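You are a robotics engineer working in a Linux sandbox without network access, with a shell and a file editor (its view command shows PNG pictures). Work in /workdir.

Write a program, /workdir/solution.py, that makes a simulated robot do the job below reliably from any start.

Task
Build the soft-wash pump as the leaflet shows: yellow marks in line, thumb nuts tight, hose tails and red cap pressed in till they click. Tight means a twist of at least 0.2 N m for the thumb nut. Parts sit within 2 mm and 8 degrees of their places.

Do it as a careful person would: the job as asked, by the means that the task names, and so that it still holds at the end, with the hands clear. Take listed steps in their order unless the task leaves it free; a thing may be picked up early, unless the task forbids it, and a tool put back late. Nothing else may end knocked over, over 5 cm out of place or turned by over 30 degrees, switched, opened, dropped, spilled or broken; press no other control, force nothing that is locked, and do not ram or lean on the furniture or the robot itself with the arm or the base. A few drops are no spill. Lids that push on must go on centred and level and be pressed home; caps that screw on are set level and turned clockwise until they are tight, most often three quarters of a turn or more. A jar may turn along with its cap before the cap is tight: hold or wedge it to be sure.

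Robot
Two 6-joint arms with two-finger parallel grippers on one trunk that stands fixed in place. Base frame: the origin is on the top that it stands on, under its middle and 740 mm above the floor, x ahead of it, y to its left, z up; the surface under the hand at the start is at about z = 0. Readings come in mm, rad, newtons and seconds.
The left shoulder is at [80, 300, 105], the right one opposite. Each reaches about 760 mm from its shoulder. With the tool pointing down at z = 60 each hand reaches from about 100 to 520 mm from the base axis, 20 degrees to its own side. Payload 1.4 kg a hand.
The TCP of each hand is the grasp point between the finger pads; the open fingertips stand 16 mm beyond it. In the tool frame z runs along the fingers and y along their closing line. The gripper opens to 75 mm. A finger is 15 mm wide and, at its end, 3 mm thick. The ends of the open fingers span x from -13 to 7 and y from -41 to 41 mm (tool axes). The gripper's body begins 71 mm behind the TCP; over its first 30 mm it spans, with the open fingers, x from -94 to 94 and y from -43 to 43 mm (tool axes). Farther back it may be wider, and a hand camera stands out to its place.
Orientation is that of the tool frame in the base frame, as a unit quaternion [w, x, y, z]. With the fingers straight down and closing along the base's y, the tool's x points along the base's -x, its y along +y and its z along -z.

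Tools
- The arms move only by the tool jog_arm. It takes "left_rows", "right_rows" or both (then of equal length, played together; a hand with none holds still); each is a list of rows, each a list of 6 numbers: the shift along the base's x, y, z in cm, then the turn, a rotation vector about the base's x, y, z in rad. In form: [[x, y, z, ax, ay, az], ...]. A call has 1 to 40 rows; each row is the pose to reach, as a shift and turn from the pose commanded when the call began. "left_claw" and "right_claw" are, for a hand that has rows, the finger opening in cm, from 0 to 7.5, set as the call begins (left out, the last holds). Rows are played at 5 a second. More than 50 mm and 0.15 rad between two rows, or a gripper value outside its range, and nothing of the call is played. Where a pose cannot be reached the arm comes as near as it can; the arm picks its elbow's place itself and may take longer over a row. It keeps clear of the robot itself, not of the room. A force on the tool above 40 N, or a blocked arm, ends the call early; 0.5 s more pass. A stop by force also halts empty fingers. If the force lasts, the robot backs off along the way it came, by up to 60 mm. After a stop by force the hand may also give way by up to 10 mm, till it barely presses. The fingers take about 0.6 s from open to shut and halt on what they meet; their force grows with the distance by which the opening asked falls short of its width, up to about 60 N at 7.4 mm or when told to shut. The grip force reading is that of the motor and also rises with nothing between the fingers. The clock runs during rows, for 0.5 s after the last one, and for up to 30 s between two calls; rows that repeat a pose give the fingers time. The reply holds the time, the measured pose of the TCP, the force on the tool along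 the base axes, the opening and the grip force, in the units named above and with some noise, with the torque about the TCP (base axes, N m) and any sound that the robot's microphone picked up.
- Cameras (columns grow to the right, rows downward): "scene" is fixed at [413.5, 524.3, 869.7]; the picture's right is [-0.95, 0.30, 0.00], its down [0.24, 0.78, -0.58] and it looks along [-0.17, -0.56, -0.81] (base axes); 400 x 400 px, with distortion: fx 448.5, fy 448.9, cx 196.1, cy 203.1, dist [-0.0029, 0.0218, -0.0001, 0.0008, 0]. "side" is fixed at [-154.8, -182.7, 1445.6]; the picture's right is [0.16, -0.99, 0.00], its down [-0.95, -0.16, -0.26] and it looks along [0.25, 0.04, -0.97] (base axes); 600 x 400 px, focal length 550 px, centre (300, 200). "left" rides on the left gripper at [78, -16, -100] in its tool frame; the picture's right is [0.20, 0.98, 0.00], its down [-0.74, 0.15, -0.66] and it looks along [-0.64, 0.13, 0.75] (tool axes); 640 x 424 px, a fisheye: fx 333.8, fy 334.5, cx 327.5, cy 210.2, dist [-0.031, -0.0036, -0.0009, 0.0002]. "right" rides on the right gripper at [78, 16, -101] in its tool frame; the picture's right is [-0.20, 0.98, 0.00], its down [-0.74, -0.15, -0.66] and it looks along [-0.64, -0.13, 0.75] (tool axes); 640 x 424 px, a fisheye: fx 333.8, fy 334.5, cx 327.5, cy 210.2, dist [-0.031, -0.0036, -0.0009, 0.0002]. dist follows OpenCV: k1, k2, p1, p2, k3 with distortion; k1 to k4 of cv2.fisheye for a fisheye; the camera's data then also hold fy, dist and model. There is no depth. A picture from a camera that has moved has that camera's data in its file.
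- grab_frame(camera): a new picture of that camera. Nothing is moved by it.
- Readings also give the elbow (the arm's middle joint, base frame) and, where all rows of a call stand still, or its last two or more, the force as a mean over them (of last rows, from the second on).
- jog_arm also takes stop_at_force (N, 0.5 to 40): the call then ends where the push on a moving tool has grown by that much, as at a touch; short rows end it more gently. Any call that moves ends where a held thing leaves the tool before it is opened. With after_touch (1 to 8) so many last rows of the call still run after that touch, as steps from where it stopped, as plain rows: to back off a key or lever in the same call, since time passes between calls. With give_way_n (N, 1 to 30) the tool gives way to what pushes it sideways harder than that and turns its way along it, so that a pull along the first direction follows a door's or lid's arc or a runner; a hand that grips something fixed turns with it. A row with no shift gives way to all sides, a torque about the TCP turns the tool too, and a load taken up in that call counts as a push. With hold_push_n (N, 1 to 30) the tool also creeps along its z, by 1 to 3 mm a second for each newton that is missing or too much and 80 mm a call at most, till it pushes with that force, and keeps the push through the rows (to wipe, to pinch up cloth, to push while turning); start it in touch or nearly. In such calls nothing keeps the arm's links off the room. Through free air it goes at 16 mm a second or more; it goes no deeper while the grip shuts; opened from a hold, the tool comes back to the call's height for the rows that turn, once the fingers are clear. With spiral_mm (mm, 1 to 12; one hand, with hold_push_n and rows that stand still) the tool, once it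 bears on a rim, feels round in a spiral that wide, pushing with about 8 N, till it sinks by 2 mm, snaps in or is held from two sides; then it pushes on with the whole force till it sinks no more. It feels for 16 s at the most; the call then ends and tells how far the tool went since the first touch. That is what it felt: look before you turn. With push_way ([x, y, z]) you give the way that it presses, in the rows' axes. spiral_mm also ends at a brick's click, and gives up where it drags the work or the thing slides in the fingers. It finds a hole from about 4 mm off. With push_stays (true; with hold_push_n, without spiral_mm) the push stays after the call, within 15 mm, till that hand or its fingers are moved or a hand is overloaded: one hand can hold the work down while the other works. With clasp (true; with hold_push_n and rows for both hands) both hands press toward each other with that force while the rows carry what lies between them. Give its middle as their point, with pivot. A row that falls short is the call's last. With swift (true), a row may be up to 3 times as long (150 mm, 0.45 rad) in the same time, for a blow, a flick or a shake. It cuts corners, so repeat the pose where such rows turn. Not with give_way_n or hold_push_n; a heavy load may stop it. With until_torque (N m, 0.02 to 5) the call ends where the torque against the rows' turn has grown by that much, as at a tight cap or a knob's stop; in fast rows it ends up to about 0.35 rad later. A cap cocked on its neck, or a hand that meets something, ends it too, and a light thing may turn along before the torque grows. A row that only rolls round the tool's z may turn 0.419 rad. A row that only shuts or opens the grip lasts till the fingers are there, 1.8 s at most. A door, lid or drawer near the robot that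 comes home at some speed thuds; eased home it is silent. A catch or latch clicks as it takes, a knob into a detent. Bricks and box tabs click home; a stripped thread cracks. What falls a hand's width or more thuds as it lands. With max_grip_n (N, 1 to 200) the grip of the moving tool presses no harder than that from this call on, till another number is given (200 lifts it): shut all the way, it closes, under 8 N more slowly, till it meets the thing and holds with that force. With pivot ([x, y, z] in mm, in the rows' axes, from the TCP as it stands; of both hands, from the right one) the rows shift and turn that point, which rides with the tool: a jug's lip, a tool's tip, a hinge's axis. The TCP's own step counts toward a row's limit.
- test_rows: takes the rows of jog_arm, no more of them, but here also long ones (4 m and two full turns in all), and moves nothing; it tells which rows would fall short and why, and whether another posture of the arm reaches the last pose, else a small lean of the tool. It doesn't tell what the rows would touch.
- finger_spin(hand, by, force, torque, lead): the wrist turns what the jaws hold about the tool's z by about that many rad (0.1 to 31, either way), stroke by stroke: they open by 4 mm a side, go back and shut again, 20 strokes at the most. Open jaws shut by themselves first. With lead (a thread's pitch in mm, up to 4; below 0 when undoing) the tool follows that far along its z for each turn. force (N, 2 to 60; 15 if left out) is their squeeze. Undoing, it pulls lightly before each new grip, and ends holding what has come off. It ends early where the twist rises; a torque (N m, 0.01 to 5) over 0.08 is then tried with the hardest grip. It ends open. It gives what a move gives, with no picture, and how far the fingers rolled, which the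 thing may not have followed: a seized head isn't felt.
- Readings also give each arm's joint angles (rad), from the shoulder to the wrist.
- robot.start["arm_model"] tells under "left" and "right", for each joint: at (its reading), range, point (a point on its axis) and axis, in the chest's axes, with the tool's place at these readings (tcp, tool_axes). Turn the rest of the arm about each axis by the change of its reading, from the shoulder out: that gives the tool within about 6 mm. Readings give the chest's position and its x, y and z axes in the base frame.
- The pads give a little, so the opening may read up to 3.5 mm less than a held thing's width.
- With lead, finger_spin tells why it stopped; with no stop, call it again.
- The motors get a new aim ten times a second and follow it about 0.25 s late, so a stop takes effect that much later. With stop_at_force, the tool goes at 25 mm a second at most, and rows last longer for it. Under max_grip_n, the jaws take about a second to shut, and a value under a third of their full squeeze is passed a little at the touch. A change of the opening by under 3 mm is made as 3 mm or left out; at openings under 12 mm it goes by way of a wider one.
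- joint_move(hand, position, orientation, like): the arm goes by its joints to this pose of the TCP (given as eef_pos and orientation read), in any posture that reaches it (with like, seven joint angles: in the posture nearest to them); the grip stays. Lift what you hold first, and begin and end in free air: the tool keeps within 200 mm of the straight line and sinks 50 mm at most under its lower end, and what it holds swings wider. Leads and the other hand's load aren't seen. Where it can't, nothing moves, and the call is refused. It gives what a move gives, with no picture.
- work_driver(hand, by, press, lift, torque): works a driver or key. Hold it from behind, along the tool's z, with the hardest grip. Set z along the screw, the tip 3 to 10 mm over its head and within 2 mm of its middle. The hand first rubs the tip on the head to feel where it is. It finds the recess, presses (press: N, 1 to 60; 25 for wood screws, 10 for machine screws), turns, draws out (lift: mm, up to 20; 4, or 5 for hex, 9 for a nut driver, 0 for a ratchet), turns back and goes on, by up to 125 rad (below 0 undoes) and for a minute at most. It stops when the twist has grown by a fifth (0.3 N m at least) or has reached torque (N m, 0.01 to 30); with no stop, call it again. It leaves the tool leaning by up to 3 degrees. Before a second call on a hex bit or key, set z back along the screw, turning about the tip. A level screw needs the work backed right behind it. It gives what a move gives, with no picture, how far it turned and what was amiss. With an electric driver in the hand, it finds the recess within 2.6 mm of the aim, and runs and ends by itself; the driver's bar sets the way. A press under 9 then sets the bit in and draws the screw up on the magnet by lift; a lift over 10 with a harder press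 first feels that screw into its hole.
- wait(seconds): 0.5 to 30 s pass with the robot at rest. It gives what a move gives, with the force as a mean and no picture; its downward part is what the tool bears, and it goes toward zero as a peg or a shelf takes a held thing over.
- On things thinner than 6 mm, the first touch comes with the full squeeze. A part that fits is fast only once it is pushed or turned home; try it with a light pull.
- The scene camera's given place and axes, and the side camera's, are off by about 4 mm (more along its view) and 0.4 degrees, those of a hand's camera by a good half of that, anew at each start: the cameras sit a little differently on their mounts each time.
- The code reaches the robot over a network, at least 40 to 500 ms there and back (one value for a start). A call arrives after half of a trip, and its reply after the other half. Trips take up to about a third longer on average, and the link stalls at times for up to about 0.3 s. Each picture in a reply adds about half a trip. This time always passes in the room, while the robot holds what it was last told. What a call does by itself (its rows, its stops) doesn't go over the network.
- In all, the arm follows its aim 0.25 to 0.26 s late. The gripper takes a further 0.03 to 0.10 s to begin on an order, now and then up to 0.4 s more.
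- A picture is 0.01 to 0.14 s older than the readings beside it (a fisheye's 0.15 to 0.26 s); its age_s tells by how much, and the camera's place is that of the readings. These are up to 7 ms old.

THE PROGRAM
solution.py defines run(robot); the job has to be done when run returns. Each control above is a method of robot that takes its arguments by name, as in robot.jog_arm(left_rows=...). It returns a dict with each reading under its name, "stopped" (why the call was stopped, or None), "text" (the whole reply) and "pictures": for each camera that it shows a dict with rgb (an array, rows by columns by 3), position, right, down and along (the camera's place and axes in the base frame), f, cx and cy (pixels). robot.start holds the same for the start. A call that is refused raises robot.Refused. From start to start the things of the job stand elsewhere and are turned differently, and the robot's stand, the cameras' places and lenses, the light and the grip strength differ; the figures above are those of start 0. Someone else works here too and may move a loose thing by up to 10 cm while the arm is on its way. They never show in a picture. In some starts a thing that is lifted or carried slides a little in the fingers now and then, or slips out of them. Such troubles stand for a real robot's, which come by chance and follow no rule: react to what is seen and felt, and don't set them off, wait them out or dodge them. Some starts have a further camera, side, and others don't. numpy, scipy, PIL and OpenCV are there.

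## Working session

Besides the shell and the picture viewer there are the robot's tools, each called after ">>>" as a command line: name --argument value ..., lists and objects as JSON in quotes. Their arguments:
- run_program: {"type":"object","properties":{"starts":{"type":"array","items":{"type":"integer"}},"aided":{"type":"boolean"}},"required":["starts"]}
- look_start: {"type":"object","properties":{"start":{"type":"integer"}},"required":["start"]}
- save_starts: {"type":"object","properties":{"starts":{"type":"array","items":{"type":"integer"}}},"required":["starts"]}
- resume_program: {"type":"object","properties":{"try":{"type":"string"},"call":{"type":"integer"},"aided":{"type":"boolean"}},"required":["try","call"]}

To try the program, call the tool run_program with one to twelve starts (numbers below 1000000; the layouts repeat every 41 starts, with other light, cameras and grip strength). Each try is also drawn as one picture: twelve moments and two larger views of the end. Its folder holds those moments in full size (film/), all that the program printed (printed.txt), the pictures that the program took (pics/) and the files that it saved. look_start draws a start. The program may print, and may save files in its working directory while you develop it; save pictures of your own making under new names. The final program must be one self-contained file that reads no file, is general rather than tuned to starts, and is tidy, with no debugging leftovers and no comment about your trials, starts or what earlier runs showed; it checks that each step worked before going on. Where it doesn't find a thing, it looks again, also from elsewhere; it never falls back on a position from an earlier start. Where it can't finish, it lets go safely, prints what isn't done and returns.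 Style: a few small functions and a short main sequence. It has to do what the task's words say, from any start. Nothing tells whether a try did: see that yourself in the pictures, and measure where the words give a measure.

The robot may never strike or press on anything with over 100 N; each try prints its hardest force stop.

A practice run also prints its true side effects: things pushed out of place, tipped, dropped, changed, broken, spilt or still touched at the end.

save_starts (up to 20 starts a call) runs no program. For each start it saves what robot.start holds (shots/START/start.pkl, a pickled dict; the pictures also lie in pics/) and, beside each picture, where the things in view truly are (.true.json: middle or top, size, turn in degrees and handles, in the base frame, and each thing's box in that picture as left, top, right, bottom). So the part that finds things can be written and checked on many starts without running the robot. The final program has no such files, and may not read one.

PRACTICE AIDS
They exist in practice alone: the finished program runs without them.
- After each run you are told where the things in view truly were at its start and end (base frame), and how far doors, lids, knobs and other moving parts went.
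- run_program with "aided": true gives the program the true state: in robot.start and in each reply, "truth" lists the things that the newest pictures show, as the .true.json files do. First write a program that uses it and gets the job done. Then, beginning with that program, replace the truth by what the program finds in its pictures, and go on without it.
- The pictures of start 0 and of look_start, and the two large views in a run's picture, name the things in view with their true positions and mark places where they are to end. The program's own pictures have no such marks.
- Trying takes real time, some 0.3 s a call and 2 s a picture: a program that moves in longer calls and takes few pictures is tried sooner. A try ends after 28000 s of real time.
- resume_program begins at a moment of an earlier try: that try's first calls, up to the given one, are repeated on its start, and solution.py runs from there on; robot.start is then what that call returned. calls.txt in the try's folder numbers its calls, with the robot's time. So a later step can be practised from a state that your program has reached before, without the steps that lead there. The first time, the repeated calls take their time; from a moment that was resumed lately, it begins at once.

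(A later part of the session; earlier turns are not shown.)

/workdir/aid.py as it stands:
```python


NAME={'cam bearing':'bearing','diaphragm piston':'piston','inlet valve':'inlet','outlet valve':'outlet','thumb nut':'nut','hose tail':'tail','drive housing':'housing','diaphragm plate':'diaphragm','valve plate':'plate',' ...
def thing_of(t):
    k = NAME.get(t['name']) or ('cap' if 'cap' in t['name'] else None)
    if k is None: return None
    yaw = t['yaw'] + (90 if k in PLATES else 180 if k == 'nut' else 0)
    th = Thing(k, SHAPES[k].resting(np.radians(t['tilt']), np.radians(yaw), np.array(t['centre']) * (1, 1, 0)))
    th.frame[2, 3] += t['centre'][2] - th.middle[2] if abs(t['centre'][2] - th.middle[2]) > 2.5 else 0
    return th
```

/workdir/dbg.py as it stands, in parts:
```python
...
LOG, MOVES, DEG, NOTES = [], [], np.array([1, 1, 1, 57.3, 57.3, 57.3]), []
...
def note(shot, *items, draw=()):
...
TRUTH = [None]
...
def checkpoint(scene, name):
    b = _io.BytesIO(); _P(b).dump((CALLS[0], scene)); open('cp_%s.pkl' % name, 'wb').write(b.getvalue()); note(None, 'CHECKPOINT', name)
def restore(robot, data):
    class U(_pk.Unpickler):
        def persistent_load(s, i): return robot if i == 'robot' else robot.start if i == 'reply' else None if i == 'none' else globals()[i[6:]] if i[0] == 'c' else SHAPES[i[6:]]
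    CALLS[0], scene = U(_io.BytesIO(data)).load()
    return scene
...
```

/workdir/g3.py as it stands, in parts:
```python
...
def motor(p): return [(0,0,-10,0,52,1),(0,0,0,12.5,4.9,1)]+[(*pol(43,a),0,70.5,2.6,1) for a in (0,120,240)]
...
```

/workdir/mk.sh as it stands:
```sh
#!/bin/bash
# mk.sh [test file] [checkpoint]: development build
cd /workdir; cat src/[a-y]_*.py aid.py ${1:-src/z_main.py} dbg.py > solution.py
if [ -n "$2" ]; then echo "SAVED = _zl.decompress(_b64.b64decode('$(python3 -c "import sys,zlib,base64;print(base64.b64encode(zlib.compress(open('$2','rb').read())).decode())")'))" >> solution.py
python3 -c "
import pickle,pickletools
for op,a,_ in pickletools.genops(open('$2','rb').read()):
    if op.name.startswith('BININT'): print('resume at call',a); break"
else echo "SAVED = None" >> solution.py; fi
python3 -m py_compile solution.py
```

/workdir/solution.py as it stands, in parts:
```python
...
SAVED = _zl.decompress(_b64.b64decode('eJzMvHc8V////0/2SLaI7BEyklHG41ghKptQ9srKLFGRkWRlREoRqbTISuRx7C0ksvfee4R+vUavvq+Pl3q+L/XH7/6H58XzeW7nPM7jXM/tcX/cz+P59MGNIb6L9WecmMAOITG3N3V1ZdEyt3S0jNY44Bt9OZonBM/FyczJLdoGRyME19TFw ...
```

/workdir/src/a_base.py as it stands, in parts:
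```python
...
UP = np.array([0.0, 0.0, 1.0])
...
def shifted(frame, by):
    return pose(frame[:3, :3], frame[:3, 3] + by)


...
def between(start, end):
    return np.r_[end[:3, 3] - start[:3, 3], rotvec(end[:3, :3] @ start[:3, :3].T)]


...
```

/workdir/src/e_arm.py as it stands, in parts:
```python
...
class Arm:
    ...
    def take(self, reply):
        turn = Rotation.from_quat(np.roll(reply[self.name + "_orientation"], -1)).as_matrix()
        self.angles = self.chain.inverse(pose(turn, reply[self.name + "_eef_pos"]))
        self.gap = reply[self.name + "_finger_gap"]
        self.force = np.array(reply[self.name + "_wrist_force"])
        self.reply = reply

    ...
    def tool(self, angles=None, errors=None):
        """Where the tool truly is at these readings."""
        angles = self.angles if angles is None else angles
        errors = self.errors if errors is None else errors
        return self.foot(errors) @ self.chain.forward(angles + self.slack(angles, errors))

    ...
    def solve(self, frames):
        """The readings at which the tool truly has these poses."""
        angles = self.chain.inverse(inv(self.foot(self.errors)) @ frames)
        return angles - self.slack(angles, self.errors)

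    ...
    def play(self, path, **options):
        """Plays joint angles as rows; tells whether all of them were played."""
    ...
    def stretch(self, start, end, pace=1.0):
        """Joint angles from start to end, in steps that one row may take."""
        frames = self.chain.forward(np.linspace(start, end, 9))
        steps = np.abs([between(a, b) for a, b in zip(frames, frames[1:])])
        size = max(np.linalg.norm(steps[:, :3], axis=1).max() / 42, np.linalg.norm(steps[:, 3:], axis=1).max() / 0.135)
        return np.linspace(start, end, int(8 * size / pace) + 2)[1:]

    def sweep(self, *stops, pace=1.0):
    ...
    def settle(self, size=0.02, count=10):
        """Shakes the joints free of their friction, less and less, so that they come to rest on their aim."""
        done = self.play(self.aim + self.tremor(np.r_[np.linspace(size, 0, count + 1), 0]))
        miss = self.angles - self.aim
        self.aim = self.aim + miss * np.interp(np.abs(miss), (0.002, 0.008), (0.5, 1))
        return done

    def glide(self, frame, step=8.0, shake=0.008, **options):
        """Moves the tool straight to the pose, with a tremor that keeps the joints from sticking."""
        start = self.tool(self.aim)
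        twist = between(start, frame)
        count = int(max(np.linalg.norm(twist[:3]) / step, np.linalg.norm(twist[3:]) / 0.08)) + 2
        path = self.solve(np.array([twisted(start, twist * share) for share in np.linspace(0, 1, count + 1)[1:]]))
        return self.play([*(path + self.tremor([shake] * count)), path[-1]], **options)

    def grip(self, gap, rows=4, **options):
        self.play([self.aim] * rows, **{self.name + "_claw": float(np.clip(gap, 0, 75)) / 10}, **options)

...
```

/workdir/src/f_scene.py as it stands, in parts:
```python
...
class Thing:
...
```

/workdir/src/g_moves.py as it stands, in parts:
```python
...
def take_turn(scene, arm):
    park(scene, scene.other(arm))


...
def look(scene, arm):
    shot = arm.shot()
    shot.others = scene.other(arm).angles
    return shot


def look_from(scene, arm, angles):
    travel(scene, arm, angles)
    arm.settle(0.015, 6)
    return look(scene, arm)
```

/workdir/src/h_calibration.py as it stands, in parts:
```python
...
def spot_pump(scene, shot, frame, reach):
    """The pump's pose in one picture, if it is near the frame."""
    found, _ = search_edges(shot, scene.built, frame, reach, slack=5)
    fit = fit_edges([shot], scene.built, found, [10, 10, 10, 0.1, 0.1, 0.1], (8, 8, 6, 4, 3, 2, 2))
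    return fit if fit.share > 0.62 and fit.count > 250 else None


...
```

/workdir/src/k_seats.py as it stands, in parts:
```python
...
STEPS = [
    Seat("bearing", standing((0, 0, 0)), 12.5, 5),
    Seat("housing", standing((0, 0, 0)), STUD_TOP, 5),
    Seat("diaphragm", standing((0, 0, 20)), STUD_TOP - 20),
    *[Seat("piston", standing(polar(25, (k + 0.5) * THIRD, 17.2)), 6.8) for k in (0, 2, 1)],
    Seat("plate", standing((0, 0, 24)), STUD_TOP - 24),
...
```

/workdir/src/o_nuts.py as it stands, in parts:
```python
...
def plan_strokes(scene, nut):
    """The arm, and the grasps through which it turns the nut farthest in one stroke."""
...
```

View /workdir/runs/021_start4/film.png

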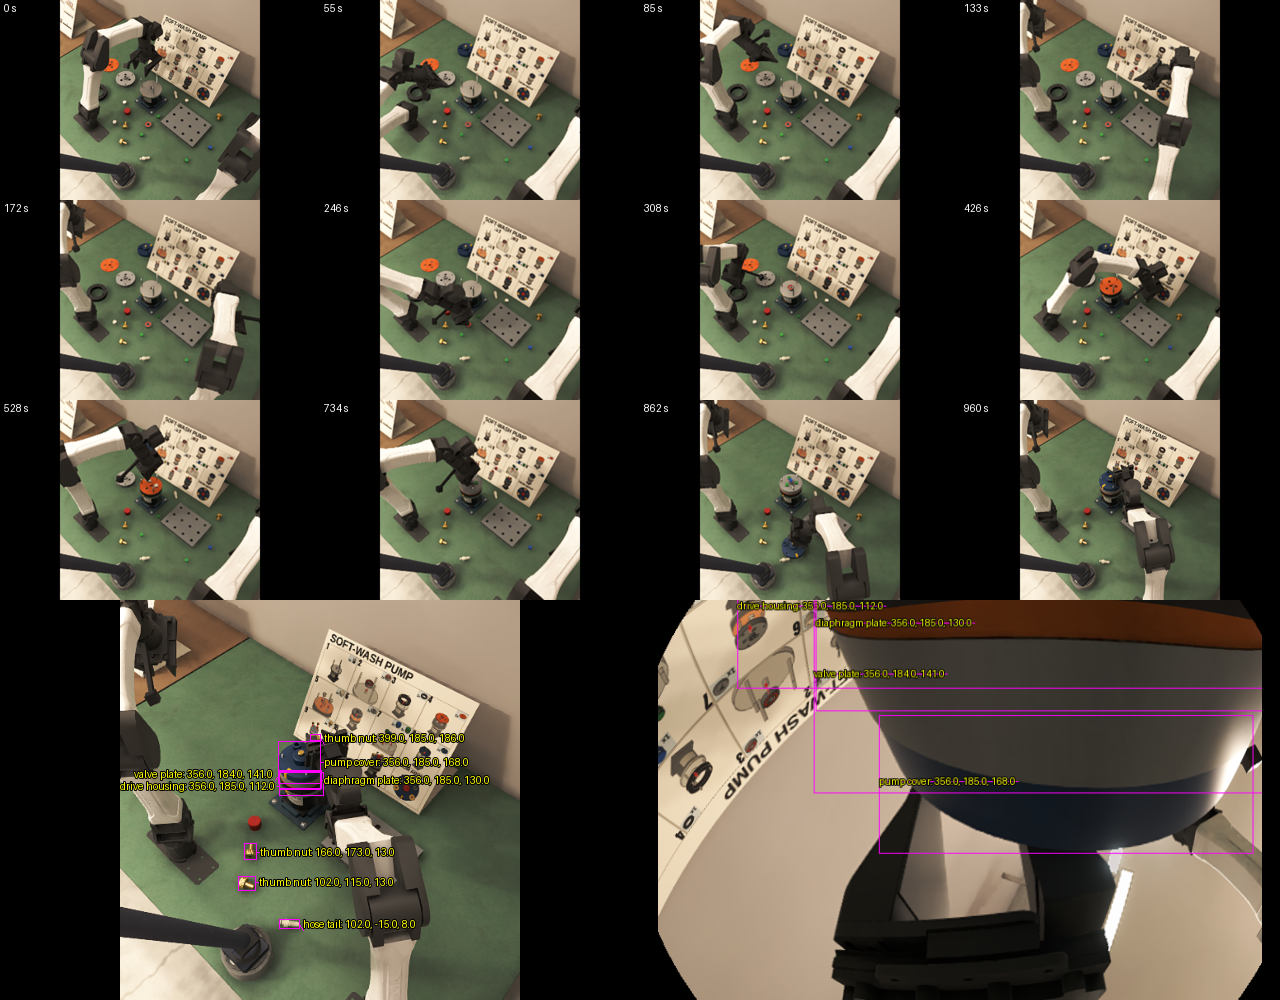

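```bash
cd /workdir && cat > t2.py <<'E'


def true_of(arm, name='thumb nut'):
    look(SC[0], arm); t = TRUTH[0]; t = t['things'] if isinstance(t, dict) else t
    return [(x['centre'], x['yaw'], x['tilt'], x['foot_top_z']) for x in t if x['name'] == name and x['centre'][2] > 160]
SC = []
def run(robot):
    scene = restore(robot, SAVED); SC.append(scene)
    seat = STEPS[12]
    nut = Thing('nut', scene.motor.frame @ shifted(seat.frame, UP * 2))
    arm, grasps = plan_strokes(scene, nut.frame)
    scene.built.append((nut.shape, shifted(seat.frame, UP * 4)))
    take_turn(scene, arm)
    arm.grip(39, rows=1)
    shot = look_from(scene, arm, arm.solve(shifted(nut.frame @ grasps[0], UP * 25)))
    fit = spot_pump(scene, shot, scene.motor.frame, 12)
    note(shot, 'pump', fit and between(scene.motor.frame, fit.frame) * DEG, fit, draw=[(scene.built, fit.frame if fit else scene.motor.frame, [])])
    nut.frame = (fit.frame if fit else scene.motor.frame) @ shifted(seat.frame, UP * 2)
    arm.glide(nut.frame @ grasps[0]); arm.settle()
    checkpoint(scene, 'ready')
    path = arm.solve(nut.frame @ grasps)
    path = np.vstack([arm.stretch(a, b) for a, b in zip(path, path[1:])]); note(None, len(path))
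    for k in range(18):
        arm.grip(0, max_grip_n=15)
        m0 = np.array(arm.reply['left_moment']); g = arm.gap, arm.reply['left_gripper_force']
        ok = arm.play([*path, path[-1], path[-1]])
        note(None, 'stroke', k, g, ok, arm.force, m0 * 100, np.array(arm.reply['left_moment']) * 100, (arm.angles - arm.aim) * 1000, true_of(arm))
        tight = abs(arm.reply['left_moment'][2]) > 0.25
        arm.grip(39)
        note(None, '  open', np.array(arm.reply['left_moment']) * 100, between(arm.tool(), nut.frame @ grasps[-1])[:3])
        arm.play([*path[::-1], arm.solve(nut.frame @ grasps[0])])
        note(None, '  back', between(arm.tool(), nut.frame @ grasps[0])[:3])
        if tight: SC.append(1)
        if len(SC) > 2: break
E
./mk.sh t2.py runs/021_start4/cp_nut.pkl
```

```text
resume at call 509
```

>>> resume_program --try "021_start4" --call 509 --aided true

```text
start 4: the program ran to its end; ended at 1257 s after 97 calls; force stops 0; side effects: none; picture: runs/022_start4/film.png
truly, at the start (base frame, mm): cam bearing middle [243.0, 98.0, 6.0], turned -16.0 degrees; drive housing middle [197.0, 423.0, 10.0], turned 74.0 degrees; diaphragm plate middle [375.0, 534.0, 8.0], turned 111.0 degrees; diaphragm piston middle [472.0, 50.0, 8.0], turned -144.0 degrees; inlet valve middle [306.0, 92.0, 8.0], turned 155.0 degrees; diaphragm piston middle [143.0, 223.0, 8.0], turned 22.0 degrees; inlet valve middle [228.0, -142.0, 8.0], turned 132.0 degrees; diaphragm piston middle [252.0, 272.0, 8.0], turned 180.0 degrees; inlet valve middle [183.0, 83.0, 8.0], turned 35.0 degrees; valve plate middle [360.0, 381.0, 15.0], turned -103.0 degrees; outlet valve middle [343.0, -183.0, 8.0], turned -44.0 degrees; pump cover middle [601.0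, 462.0, 22.0], turned 92.0 degrees; thumb nut middle [497.0, -125.0, 13.0], turned -162.0 degrees; thumb nut middle [166.0, 173.0, 13.0], turned 41.0 degrees; thumb nut middle [102.0, 115.0, 13.0], turned -70.0 degrees; hose tail middle [465.0, 116.0, 8.0], turned -128.0 degrees
truly, at the end (base frame, mm): drive housing middle [355.0, 186.0, 112.0], turned -89.0 degrees; diaphragm plate middle [356.0, 186.0, 130.0], turned 31.0 degrees; valve plate middle [356.0, 185.0, 141.0], turned -89.0 degrees; pump cover middle [356.0, 186.0, 168.0], turned -90.0 degrees; thumb nut middle [398.0, 186.0, 180.0], turned -108.0 degrees; thumb nut middle [166.0, 173.0, 13.0], turned 41.0 degrees; thumb nut middle [102.0, 115.0, 13.0], turned -70.0 degrees; hose tail middle [465.0, 116.0, 8.0], turned -128.0 degrees; hose tail middle [102.0, -15.0, 8.0], turned -141.0 degrees; pressure cap middle [224.0, 221.0, 12.0], turned -57.0 degrees; pump motor middle [355.0, 185.0, 90.0], turned -90.0 degrees; pump leaflet middle [608.0, 157.0, 133.0], turned -88.0 degrees
```

```bash
cd /workdir; cut -c1-230 runs/022_start4/notes.txt | sed 's/  */ /g'
```

```text
c514 #0 pump None None
c516 CHECKPOINT ready
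c516 24
c519 stroke 0 (25.2, 14.7) True [-2.7 -2.1 0.7] [-4. -1. 1.] [ 5. -7. 5.] [ -2.9 -4.6 7.5 -10.3 -14.3 -10.5] [([399.0, 185.0, 185.0], 111.0, 0, [169.0, 201.0])]
c520 open [10. -7. 3.] [-0.6 -1. 1.1]
c521 back [ 1.5 -0.8 -0.6]
c524 stroke 1 (25.2, 13.5) True [-2.5 -1.4 -0.7] [-10. 3. -1.] [6. 4. 6.] [ -2.8 -7.9 9. -13.7 -12.2 -14.1] [([398.0, 185.0, 185.0], -7.0, 0, [169.0, 201.0])]
c525 open [ 5. -3. 8.] [ 0.8 -0.9 0.4]
c526 back [ 1.3 -1.1 0.6]
c529 stroke 2 (25.2, 13.5) True [-3.4 -0.8 0.1] [-9. 0. -2.] [1. 0. 6.] [ -2. -10.2 14.5 -17.7 -14.4 -14.7] [([398.0, 185.0, 185.0], -127.0, 0, [169.0, 201.0])]
c530 open [ 6. -1. 4.] [ 1.3 -1.2 0.1]
c531 back [ 1.3 -0.9 0.2]
c534 stroke 3 (25.2, 14.7) True [-3.5 -1.1 0.3] [-3. -9. -3.] [ 2. -2. 4.] [ -5.3 -9.8 13.2 -18.7 -19.5 -16.4] [([398.0, 185.0, 184.0], 114.0, 0, [168.0, 200.0])]
c535 open [ 3. -1. 1.] [ 0.6 -0.7 0.4]
c536 back [ 1.2 -1.1 -0.2]
c539 stroke 4 (25.2, 13.9) True [-3.1 -2. 0.4] [-11. 3. -4.] [8. 2. 6.] [ 0.6 -7. 7.8 -10.5 -11.6 -9.8] [([398.0, 185.0, 184.0], -5.0, 0, [168.0, 200.0])]
c540 open [ 7. -2. 6.] [ 0.1 -1.7 0.1]
c541 back [ 1.8 -0.8 0.7]
c544 stroke 5 (25.2, 13.8) True [-3.7 -1.2 0.3] [-4. -9. 0.] [ 6. -7. 3.] [ -3.2 -3.9 3.7 -6. -19. -6.3] [([398.0, 186.0, 184.0], -124.0, 0, [168.0, 200.0])]
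c545 open [10. -2. 5.] [-0.4 -1.7 0.9]
c546 back [ 1.3 -1.3 0.4]
c549 stroke 6 (25.2, 13.6) True [-2.6 -1.4 0.6] [ -8. -10. 0.] [ 2. -4. 1.] [ -1.1 -6.6 8.3 -11. -14.7 -9.2] [([398.0, 186.0, 183.0], 116.0, 0, [167.0, 199.0])]
c550 open [ 6. -2. 4.] [ 0.2 -1. 0.7]
c551 back [ 1. -1.1 0.7]
c554 stroke 7 (25.2, 13.4) True [-3.2 -1.1 -0.4] [ -4. -10. -6.] [ 2. -5. 10.] [ -4.6 -6.3 7.8 -10.6 -17.8 -7.6] [([398.0, 186.0, 183.0], -3.0, 0, [167.0, 199.0])]
c555 open [ 9. -2. 4.] [-0.3 -0.8 0.9]
c556 back [ 1.1 -1.1 0.4]
c559 stroke 8 (25.2, 14.4) True [-2.9 -1.9 0.3] [-5. -7. 0.] [ 1. -5. 3.] [ -3. -7.8 8.9 -12.2 -17. -9.9] [([398.0, 186.0, 183.0], -123.0, 0, [167.0, 199.0])]
c560 open [ 6. -3. 2.] [ 0.4 -1.5 0.4]
c561 back [ 1.8 -0.6 0.6]
c564 stroke 9 (25.2, 13.8) True [-3.1 -0.6 -0.1] [-11. -2. -3.] [ 8. -6. 4.] [ -2.8 -8.5 10.2 -14. -20.3 -15.7] [([398.0, 186.0, 182.0], 118.0, 0, [166.0, 198.0])]
c565 open [7. 0. 3.] [ 0.1 -1.6 0.8]
c566 back [ 1.6 -1.5 -0.5]
c569 stroke 10 (25.2, 14.4) True [-3.6 -1.2 0.2] [-8. 6. -6.] [ 7. -1. 0.] [ -1.6 -8.2 7.7 -10.7 -17.1 -11.4] [([398.0, 186.0, 182.0], -2.0, 0, [166.0, 198.0])]
c570 open [ 8. -1. 7.] [-0. -0.9 -0.4]
c571 back [ 1.6 -0.9 -0.3]
c574 stroke 11 (25.2, 13.8) True [-3.4 -1.2 -0.3] [-10. -6. 0.] [ 3. -11. 6.] [ -5.1 -10.8 11. -15.7 -22.4 -18.9] [([398.0, 186.0, 182.0], -120.0, 0, [166.0, 198.0])]
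c575 open [ 8. -5. 4.] [ 0.9 -1.4 0.6]
c576 back [ 1.7 -1.1 -0.2]
c579 stroke 12 (25.2, 13.3) True [-2. -1.5 -0.2] [-9. -3. -3.] [4. 6. 4.] [ -4.1 -14.6 14.2 -21.5 -19.4 -22.4] [([398.0, 186.0, 181.0], 121.0, 0, [165.0, 197.0])]
c580 open [ 5. -2. 8.] [-0.3 -1.1 -0.4]
c581 back [ 1.3 -0.9 0.2]
c584 stroke 13 (25.2, 13.4) True [-3.7 -0.2 -0.1] [-5. -2. 1.] [-2. -8. 7.] [ -2.5 -9.1 11.1 -13.6 -16.6 -11.3] [([398.0, 186.0, 181.0], 1.0, 0, [165.0, 197.0])]
c585 open [ 8. -5. 4.] [-0.1 -1. 0.4]
c586 back [ 1. -1.9 0.1]
c589 stroke 14 (25.2, 11.6) True [-1.8 -2.4 -0.5] [-4. -5. 2.] [3. 6. 5.] [ -0.4 -7.3 6.9 -12. -9. -13.8] [([398.0, 186.0, 181.0], -117.0, 0, [165.0, 197.0])]
c590 open [ 3. -1. 2.] [ 0.1 -0.3 -0.7]
c591 back [ 1.2 -1.1 -0.6]
c594 stroke 15 (25.2, 13.8) True [-2.1 -1.5 0.5] [-2. -1. 4.] [ 2. -4. 8.] [ -3.2 -5.6 3.5 -9. -15.1 -11.9] [([398.0, 186.0, 180.0], 124.0, 0, [164.0, 196.0])]
c595 open [ 8. -7. 4.] [-0.3 0.2 -1. ]
c596 back [ 1.7 -0.7 0.7]
c599 stroke 16 (25.2, 13.9) True [-3.6 -1.7 0.3] [-1. -1. -3.] [6. 4. 4.] [ -5.1 -1.5 -1.2 -2.8 -20.3 -7.8] [([398.0, 186.0, 180.0], 3.0, 0, [164.0, 196.0])]
c600 open [5. 4. 5.] [ 0.5 -0.2 -0.1]
c601 back [ 1.6 -1. 0.1]
c604 stroke 17 (24.8, 13.7) True [-3.5 -0.6 -0.8] [-11. -11. -2.] [ 3. 3. 15.] [ 0.8 -5.1 3.9 -7. -16.6 -21.8] [([398.0, 186.0, 180.0], -108.0, 0, [164.0, 196.0])]
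c605 open [ 7. -2. 7.] [-0.3 -2.1 0.2]
c606 back [ 1.3 -1.1 -0. ]
```

```bash
cd /workdir && cat > t2.py <<'E'


def true_of(arm, name='thumb nut'):
    look(SC[0], arm); t = TRUTH[0]; t = t['things'] if isinstance(t, dict) else t
    return [(x['centre'], x['yaw'], x['tilt']) for x in t if x['name'] == name and x['centre'][2] > 160]
SC = []
def run(robot):
    scene = restore(robot, SAVED); SC.append(scene)
    seat = STEPS[12]
    nut = Thing('nut', scene.motor.frame @ shifted(seat.frame, UP * 2))
    scene.built.pop()
    arm, grasps = plan_strokes(scene, nut.frame)
    arm.aim = arm.solve(nut.frame @ grasps[0]); arm.take(robot.start)
    nut.frame = shifted(nut.frame, -3 * UP)
    path = arm.solve(nut.frame @ grasps)
    for force in (15, 20, 27, 35, 45, 60):
        arm.play([path[0]] * 2)
        arm.grip(0, max_grip_n=force)
        note(None, 'FORCE', force, arm.gap, arm.reply['left_gripper_force'], true_of(arm))
        for j in range(0, 8):
            ok = arm.play([*np.linspace(path[j], path[j + 1], 4)[1:], path[j + 1]])
            note(None, j, ok, arm.force, np.array(arm.reply['left_moment']) * 100, between(arm.tool(), arm.tool(arm.aim)) * DEG, arm.gap, true_of(arm) if j % 2 else '')
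        arm.grip(39)
        note(None, '  open', np.array(arm.reply['left_moment']) * 100, true_of(arm))
        arm.sweep(*path[8::-2])
E
./mk.sh t2.py runs/022_start4/cp_ready.pkl
```

```text
resume at call 516
```

>>> resume_program --try "022_start4" --call 606 --aided true

```text
start 4: the program ran to its end; ended at 1391 s after 108 calls; force stops 0; side effects: none; picture: runs/023_start4/film.png
truly, at the start (base frame, mm): cam bearing middle [243.0, 98.0, 6.0], turned -16.0 degrees; drive housing middle [197.0, 423.0, 10.0], turned 74.0 degrees; diaphragm plate middle [375.0, 534.0, 8.0], turned 111.0 degrees; diaphragm piston middle [472.0, 50.0, 8.0], turned -144.0 degrees; inlet valve middle [306.0, 92.0, 8.0], turned 155.0 degrees; diaphragm piston middle [143.0, 223.0, 8.0], turned 22.0 degrees; inlet valve middle [228.0, -142.0, 8.0], turned 132.0 degrees; diaphragm piston middle [252.0, 272.0, 8.0], turned 180.0 degrees; inlet valve middle [183.0, 83.0, 8.0], turned 35.0 degrees; valve plate middle [360.0, 381.0, 15.0], turned -103.0 degrees; outlet valve middle [343.0, -183.0, 8.0], turned -44.0 degrees; pump cover middle [601.0, 462.0, 22.0], turned 92.0 degrees; thumb nut middle [497.0, -125.0, 13.0], turned -162.0 degrees; thumb nut middle [166.0, 173.0, 13.0], turned 41.0 degrees; thumb nut middle [102.0, 115.0, 13.0], turned -70.0 degrees; hose tail middle [465.0, 116.0, 8.0], turned -128.0 degrees
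truly, at the end (base frame, mm): drive housing middle [355.0, 185.0, 112.0], turned -91.0 degrees; diaphragm plate middle [355.0, 185.0, 130.0], turned 29.0 degrees; valve plate middle [355.0, 185.0, 141.0], turned -91.0 degrees; pump cover middle [355.0, 186.0, 168.0], turned -91.0 degrees; thumb nut middle [398.0, 184.0, 180.0], turned -142.0 degrees; thumb nut middle [166.0, 173.0, 13.0], turned 41.0 degrees; thumb nut middle [102.0, 115.0, 13.0], turned -70.0 degrees; hose tail middle [465.0, 116.0, 8.0], turned -128.0 degrees; hose tail middle [102.0, -15.0, 8.0], turned -141.0 degrees; pressure cap middle [224.0, 221.0, 12.0], turned -57.0 degrees; pump motor middle [355.0, 185.0, 90.0], turned -91.0 degrees; pump leaflet middle [608.0, 157.0, 133.0], turned -88.0 degrees
```

```bash
cd /workdir; cut -c1-230 runs/023_start4/notes.txt | sed 's/  */ /g'
```

```text
c519 FORCE 15 24.80 12.00 [([398.0, 186.0, 180.0], -108.0, 0)]
c520 0 True [ 0.7 -2.8 2.9] [ 3. -4. 17.] [-0.8 -1.7 -2.8 -0.5 0.7 -1. ] 24.80 
c522 1 True [ 1.6 -2.6 2.4] [ 4. -2. 8.] [-1.8 -1.9 -2.7 -0.3 0.9 -1.4] 25.20 [([398.0, 186.0, 180.0], -109.0, 0)]
c523 2 True [ 2.2 -2. 3.1] [ 2. 0. 17.] [-1.6 -1.3 -2.4 -0. 0.8 -1.5] 24.80 
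c525 3 True [ 1.6 -1.3 2.6] [ 2. 5. 18.] [-2.5 -1. -2.3 -0. 0.7 -1.8] 25.20 [([398.0, 186.0, 180.0], -110.0, 0)]
c526 4 True [ 1.9 -2. 3.2] [ 1. 5. 20.] [-2.3 -0.7 -2.3 0.2 0.3 -1.3] 24.80 
c528 5 True [ 1.2 -2.2 1.4] [12. -7. 26.] [-3.1 -0. -2.3 0.2 0.4 -1.6] 25.20 [([398.0, 186.0, 180.0], -110.0, 0)]
c529 6 True [-0.4 -1. -0.4] [-3. 4. 14.] [-2. -0. -2.2 0.4 0.6 -1.2] 24.80 
c531 7 True [-1. -0.6 -0.3] [-8. 7. 17.] [-0.6 -1. -2.3 0.3 0.6 -1.8] 25.20 [([398.0, 186.0, 180.0], -111.0, 0)]
c533 open [ 1. -4. 8.] [([398.0, 186.0, 180.0], -111.0, 0)]
c537 FORCE 20 25.20 16.50 [([398.0, 186.0, 180.0], -111.0, 0)]
c538 0 True [ 1. 1.5 -0.4] [ -5. -13. 6.] [-1. -0.8 -0.5 -0.5 0.7 -1.3] 24.80 
c540 1 True [ 2.6 -2.4 2.4] [ 1. -2. 17.] [-2.8 -1.5 -0.5 -0.6 0.9 -1.7] 24.80 [([398.0, 186.0, 180.0], -112.0, 0)]
c541 2 True [ 1.2 -2.6 3.7] [ 0. -2. 26.] [-1.9 -1.6 -0.4 -0.2 0.5 -1.6] 24.80 
c543 3 True [ 2. -1.3 2.3] [-8. 3. 21.] [-1.3 -1.1 -0.5 0.2 -0.1 -1.9] 24.80 [([398.0, 186.0, 180.0], -113.0, 0)]
c544 4 True [ 2.2 -1.3 3.7] [ 6. 4. 18.] [-2.8 -0.5 -0.2 0.1 0.2 -1.4] 24.80 
c546 5 True [ 1.7 -1.4 2. ] [-7. 15. 20.] [-2. -0.3 -0.5 0.4 -0.2 -2.2] 24.80 [([398.0, 186.0, 180.0], -114.0, 0)]
c547 6 True [-1.9 -0.4 0.7] [-12. -1. 16.] [-0.9 -0.6 -0.2 0. 0.1 -2. ] 24.80 
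c549 7 True [-2.4 -1.7 0. ] [ 1. 0. 22.] [-1.3 -0.5 -0.2 0.5 0.4 -1.7] 24.80 [([398.0, 186.0, 180.0], -115.0, 0)]
c551 open [ 4. -6. 7.] [([398.0, 186.0, 180.0], -115.0, 0)]
c555 FORCE 27 25.20 23.80 [([398.0, 186.0, 180.0], -115.0, 0)]
c556 0 True [-1.1 0.4 -0.3] [ 5. -13. 13.] [-1.4 -1.8 -0.9 -0.5 0.8 -1.3] 24.50 
c558 1 True [ 2.2 -2.8 2.7] [-5. -7. 24.] [-2.2 -2. -0.8 -0.1 0.8 -1.9] 24.50 [([398.0, 186.0, 180.0], -122.0, 0)]
c559 2 True [ 2.6 -3. 2.5] [-6. 7. 24.] [-2.1 -0.7 -0.9 0.2 0.4 -2.2] 24.80 
c561 3 True [ 1. -1.2 2.1] [-3. 2. 27.] [-1.2 -0.4 -0.8 0.1 0.2 -1.8] 24.80 [([398.0, 185.0, 180.0], -126.0, 0)]
c562 4 True [ 2.1 -1.8 2.8] [ 2. 7. 35.] [-1.3 0. -0.7 0.6 0.2 -2.3] 24.80 
c564 5 True [ 1.6 -1.2 1.7] [ 0. 9. 25.] [-1.6 0.4 -0.6 0.4 -0.2 -1.5] 24.80 [([398.0, 185.0, 180.0], -128.0, 0)]
c565 6 True [-0.3 -2.6 1.1] [-1. 9. 29.] [-0.8 0.3 -0.4 0.5 0.1 -1.9] 24.50 
c567 7 True [-2.5 -2. -0.2] [-7. -2. 29.] [-1.5 1.5 -0.6 0.5 0.3 -1.9] 24.80 [([398.0, 184.0, 180.0], -129.0, 0)]
c569 open [-1. -6. 5.] [([398.0, 184.0, 180.0], -129.0, 0)]
c573 FORCE 35 24.50 31.00 [([398.0, 185.0, 180.0], -129.0, 0)]
c574 0 True [ 1.9 -2.5 2.9] [-2. -3. 30.] [-1.4 -0.5 -0.7 -0.2 0.9 -1.9] 24.80 
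c576 1 True [ 2.3 -2.4 1.8] [ 3. 2. 22.] [-2. -1. -0.7 -0. 0.7 -1.3] 24.50 [([398.0, 184.0, 180.0], -130.0, 0)]
c577 2 True [ 1.2 -2.7 1.4] [-11. 10. 26.] [-1.9 -0.3 -0.5 0.5 0.7 -2.1] 24.80 
c579 3 True [ 2.2 -1.1 1.6] [-1. -1. 32.] [-3.7 0.3 -0.3 0.3 0.4 -2.3] 24.80 [([398.0, 184.0, 180.0], -131.0, 0)]
c580 4 True [ 1.5 -2.6 2.4] [-6. 2. 28.] [-2. 0.5 -0.6 0.4 -0.1 -2. ] 24.50 
c582 5 True [ 4. -2.5 2.6] [ 5. 18. 32.] [-2. 1. -0.8 0.4 -0.1 -1.8] 24.80 [([398.0, 184.0, 180.0], -133.0, 0)]
c583 6 True [ 1.6 -2.3 -0.1] [-2. 17. 26.] [-1.5 1.3 -0.9 0.6 0.2 -1.8] 24.50 
c585 7 True [-1.2 -2.6 0.3] [-10. 9. 35.] [-1.3 1.5 -0.8 1. 0.5 -2.1] 24.80 [([398.0, 184.0, 180.0], -133.0, 0)]
c587 open [ 0. -5. 8.] [([398.0, 184.0, 180.0], -133.0, 0)]
c591 FORCE 45 24.50 41.50 [([398.0, 184.0, 180.0], -133.0, 0)]
c592 0 True [ 2.3 -6. 4. ] [16. 23. 67.] [-1.5 -0.7 -0.4 0.1 0.8 -2.2] 24.50 
c594 1 True [ 2.3 -3. 1.8] [-7. -2. 27.] [-2.5 -0.5 -0.4 0. 0.8 -2.2] 24.50 [([398.0, 184.0, 180.0], -137.0, 0)]
c595 2 True [ 2.6 -3.6 2. ] [-1. 10. 28.] [-1.9 -0.2 -0.5 0.2 0.5 -2. ] 24.50 
c597 3 True [ 1.5 -1.5 0.6] [-3. 9. 35.] [-2.2 0.6 -0.4 0.6 0.5 -2.5] 24.50 [([398.0, 184.0, 180.0], -137.0, 0)]
c598 4 True [ 2.5 -2.9 2.8] [11. 3. 30.] [-2.4 0.7 -0.4 0.4 -0. -1.5] 24.50 
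c600 5 True [ 3.1 -2.6 2.3] [ 2. 12. 46.] [-1.7 1. -0.2 0.7 -0.2 -2.6] 24.50 [([398.0, 184.0, 180.0], -138.0, 0)]
c601 6 True [ 0.3 -1.4 0.8] [ 1. 11. 30.] [-2.5 1.7 -0.4 0.9 0.4 -2.1] 24.50 
c603 7 True [-4.2 -1.7 0.1] [ -7. -12. 42.] [-0.9 1.2 -0.3 0.7 0.2 -2.1] 24.50 [([398.0, 184.0, 180.0], -139.0, 0)]
c605 open [ 4. -5. 8.] [([398.0, 184.0, 180.0], -139.0, 0)]
c609 FORCE 60 24.80 53.10 [([398.0, 184.0, 180.0], -139.0, 0)]
c610 0 True [ 2.5 -2. 0.4] [ 2. -1. 32.] [-1.4 -1.1 -0.3 -0.1 0.8 -1.5] 24.50 
c612 1 True [ 1.6 -1.9 1.2] [-4. 0. 35.] [-2.1 -0.6 -0.4 0.3 1. -2.7] 24.50 [([398.0, 184.0, 180.0], -140.0, 0)]
c613 2 True [ 2.8 -2.7 2.5] [-2. -1. 34.] [-3.4 -0.2 -0.1 0.3 0.7 -2.2] 24.50 
c615 3 True [ 1.3 -2.2 3.2] [ 1. 6. 43.] [-2. 0.2 -0.4 0.6 0.3 -2.3] 24.50 [([398.0, 184.0, 180.0], -140.0, 0)]
c616 4 True [ 1.9 -3.3 1.6] [-6. 14. 35.] [-3.5 0.9 -0.3 0.9 0.6 -2.6] 24.50 
c618 5 True [ 1.1 -2.7 0.7] [-10. -2. 36.] [-2.2 1.1 -0.3 0.6 0. -2.2] 24.50 [([398.0, 184.0, 180.0], -141.0, 0)]
c619 6 True [ 0.9 -1.7 -0.2] [ 1. 17. 43.] [-1.6 1.3 -0.6 0.9 0.2 -2.8] 24.50 
c621 7 True [-2.2 -2.1 0.4] [ 4. -5. 35.] [-1. 1.3 -0.5 0.7 0.2 -2. ] 24.50 [([398.0, 184.0, 180.0], -142.0, 0)]
c623 open [ 3. -2. 8.] [([398.0, 184.0, 180.0], -142.0, 0)]
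```

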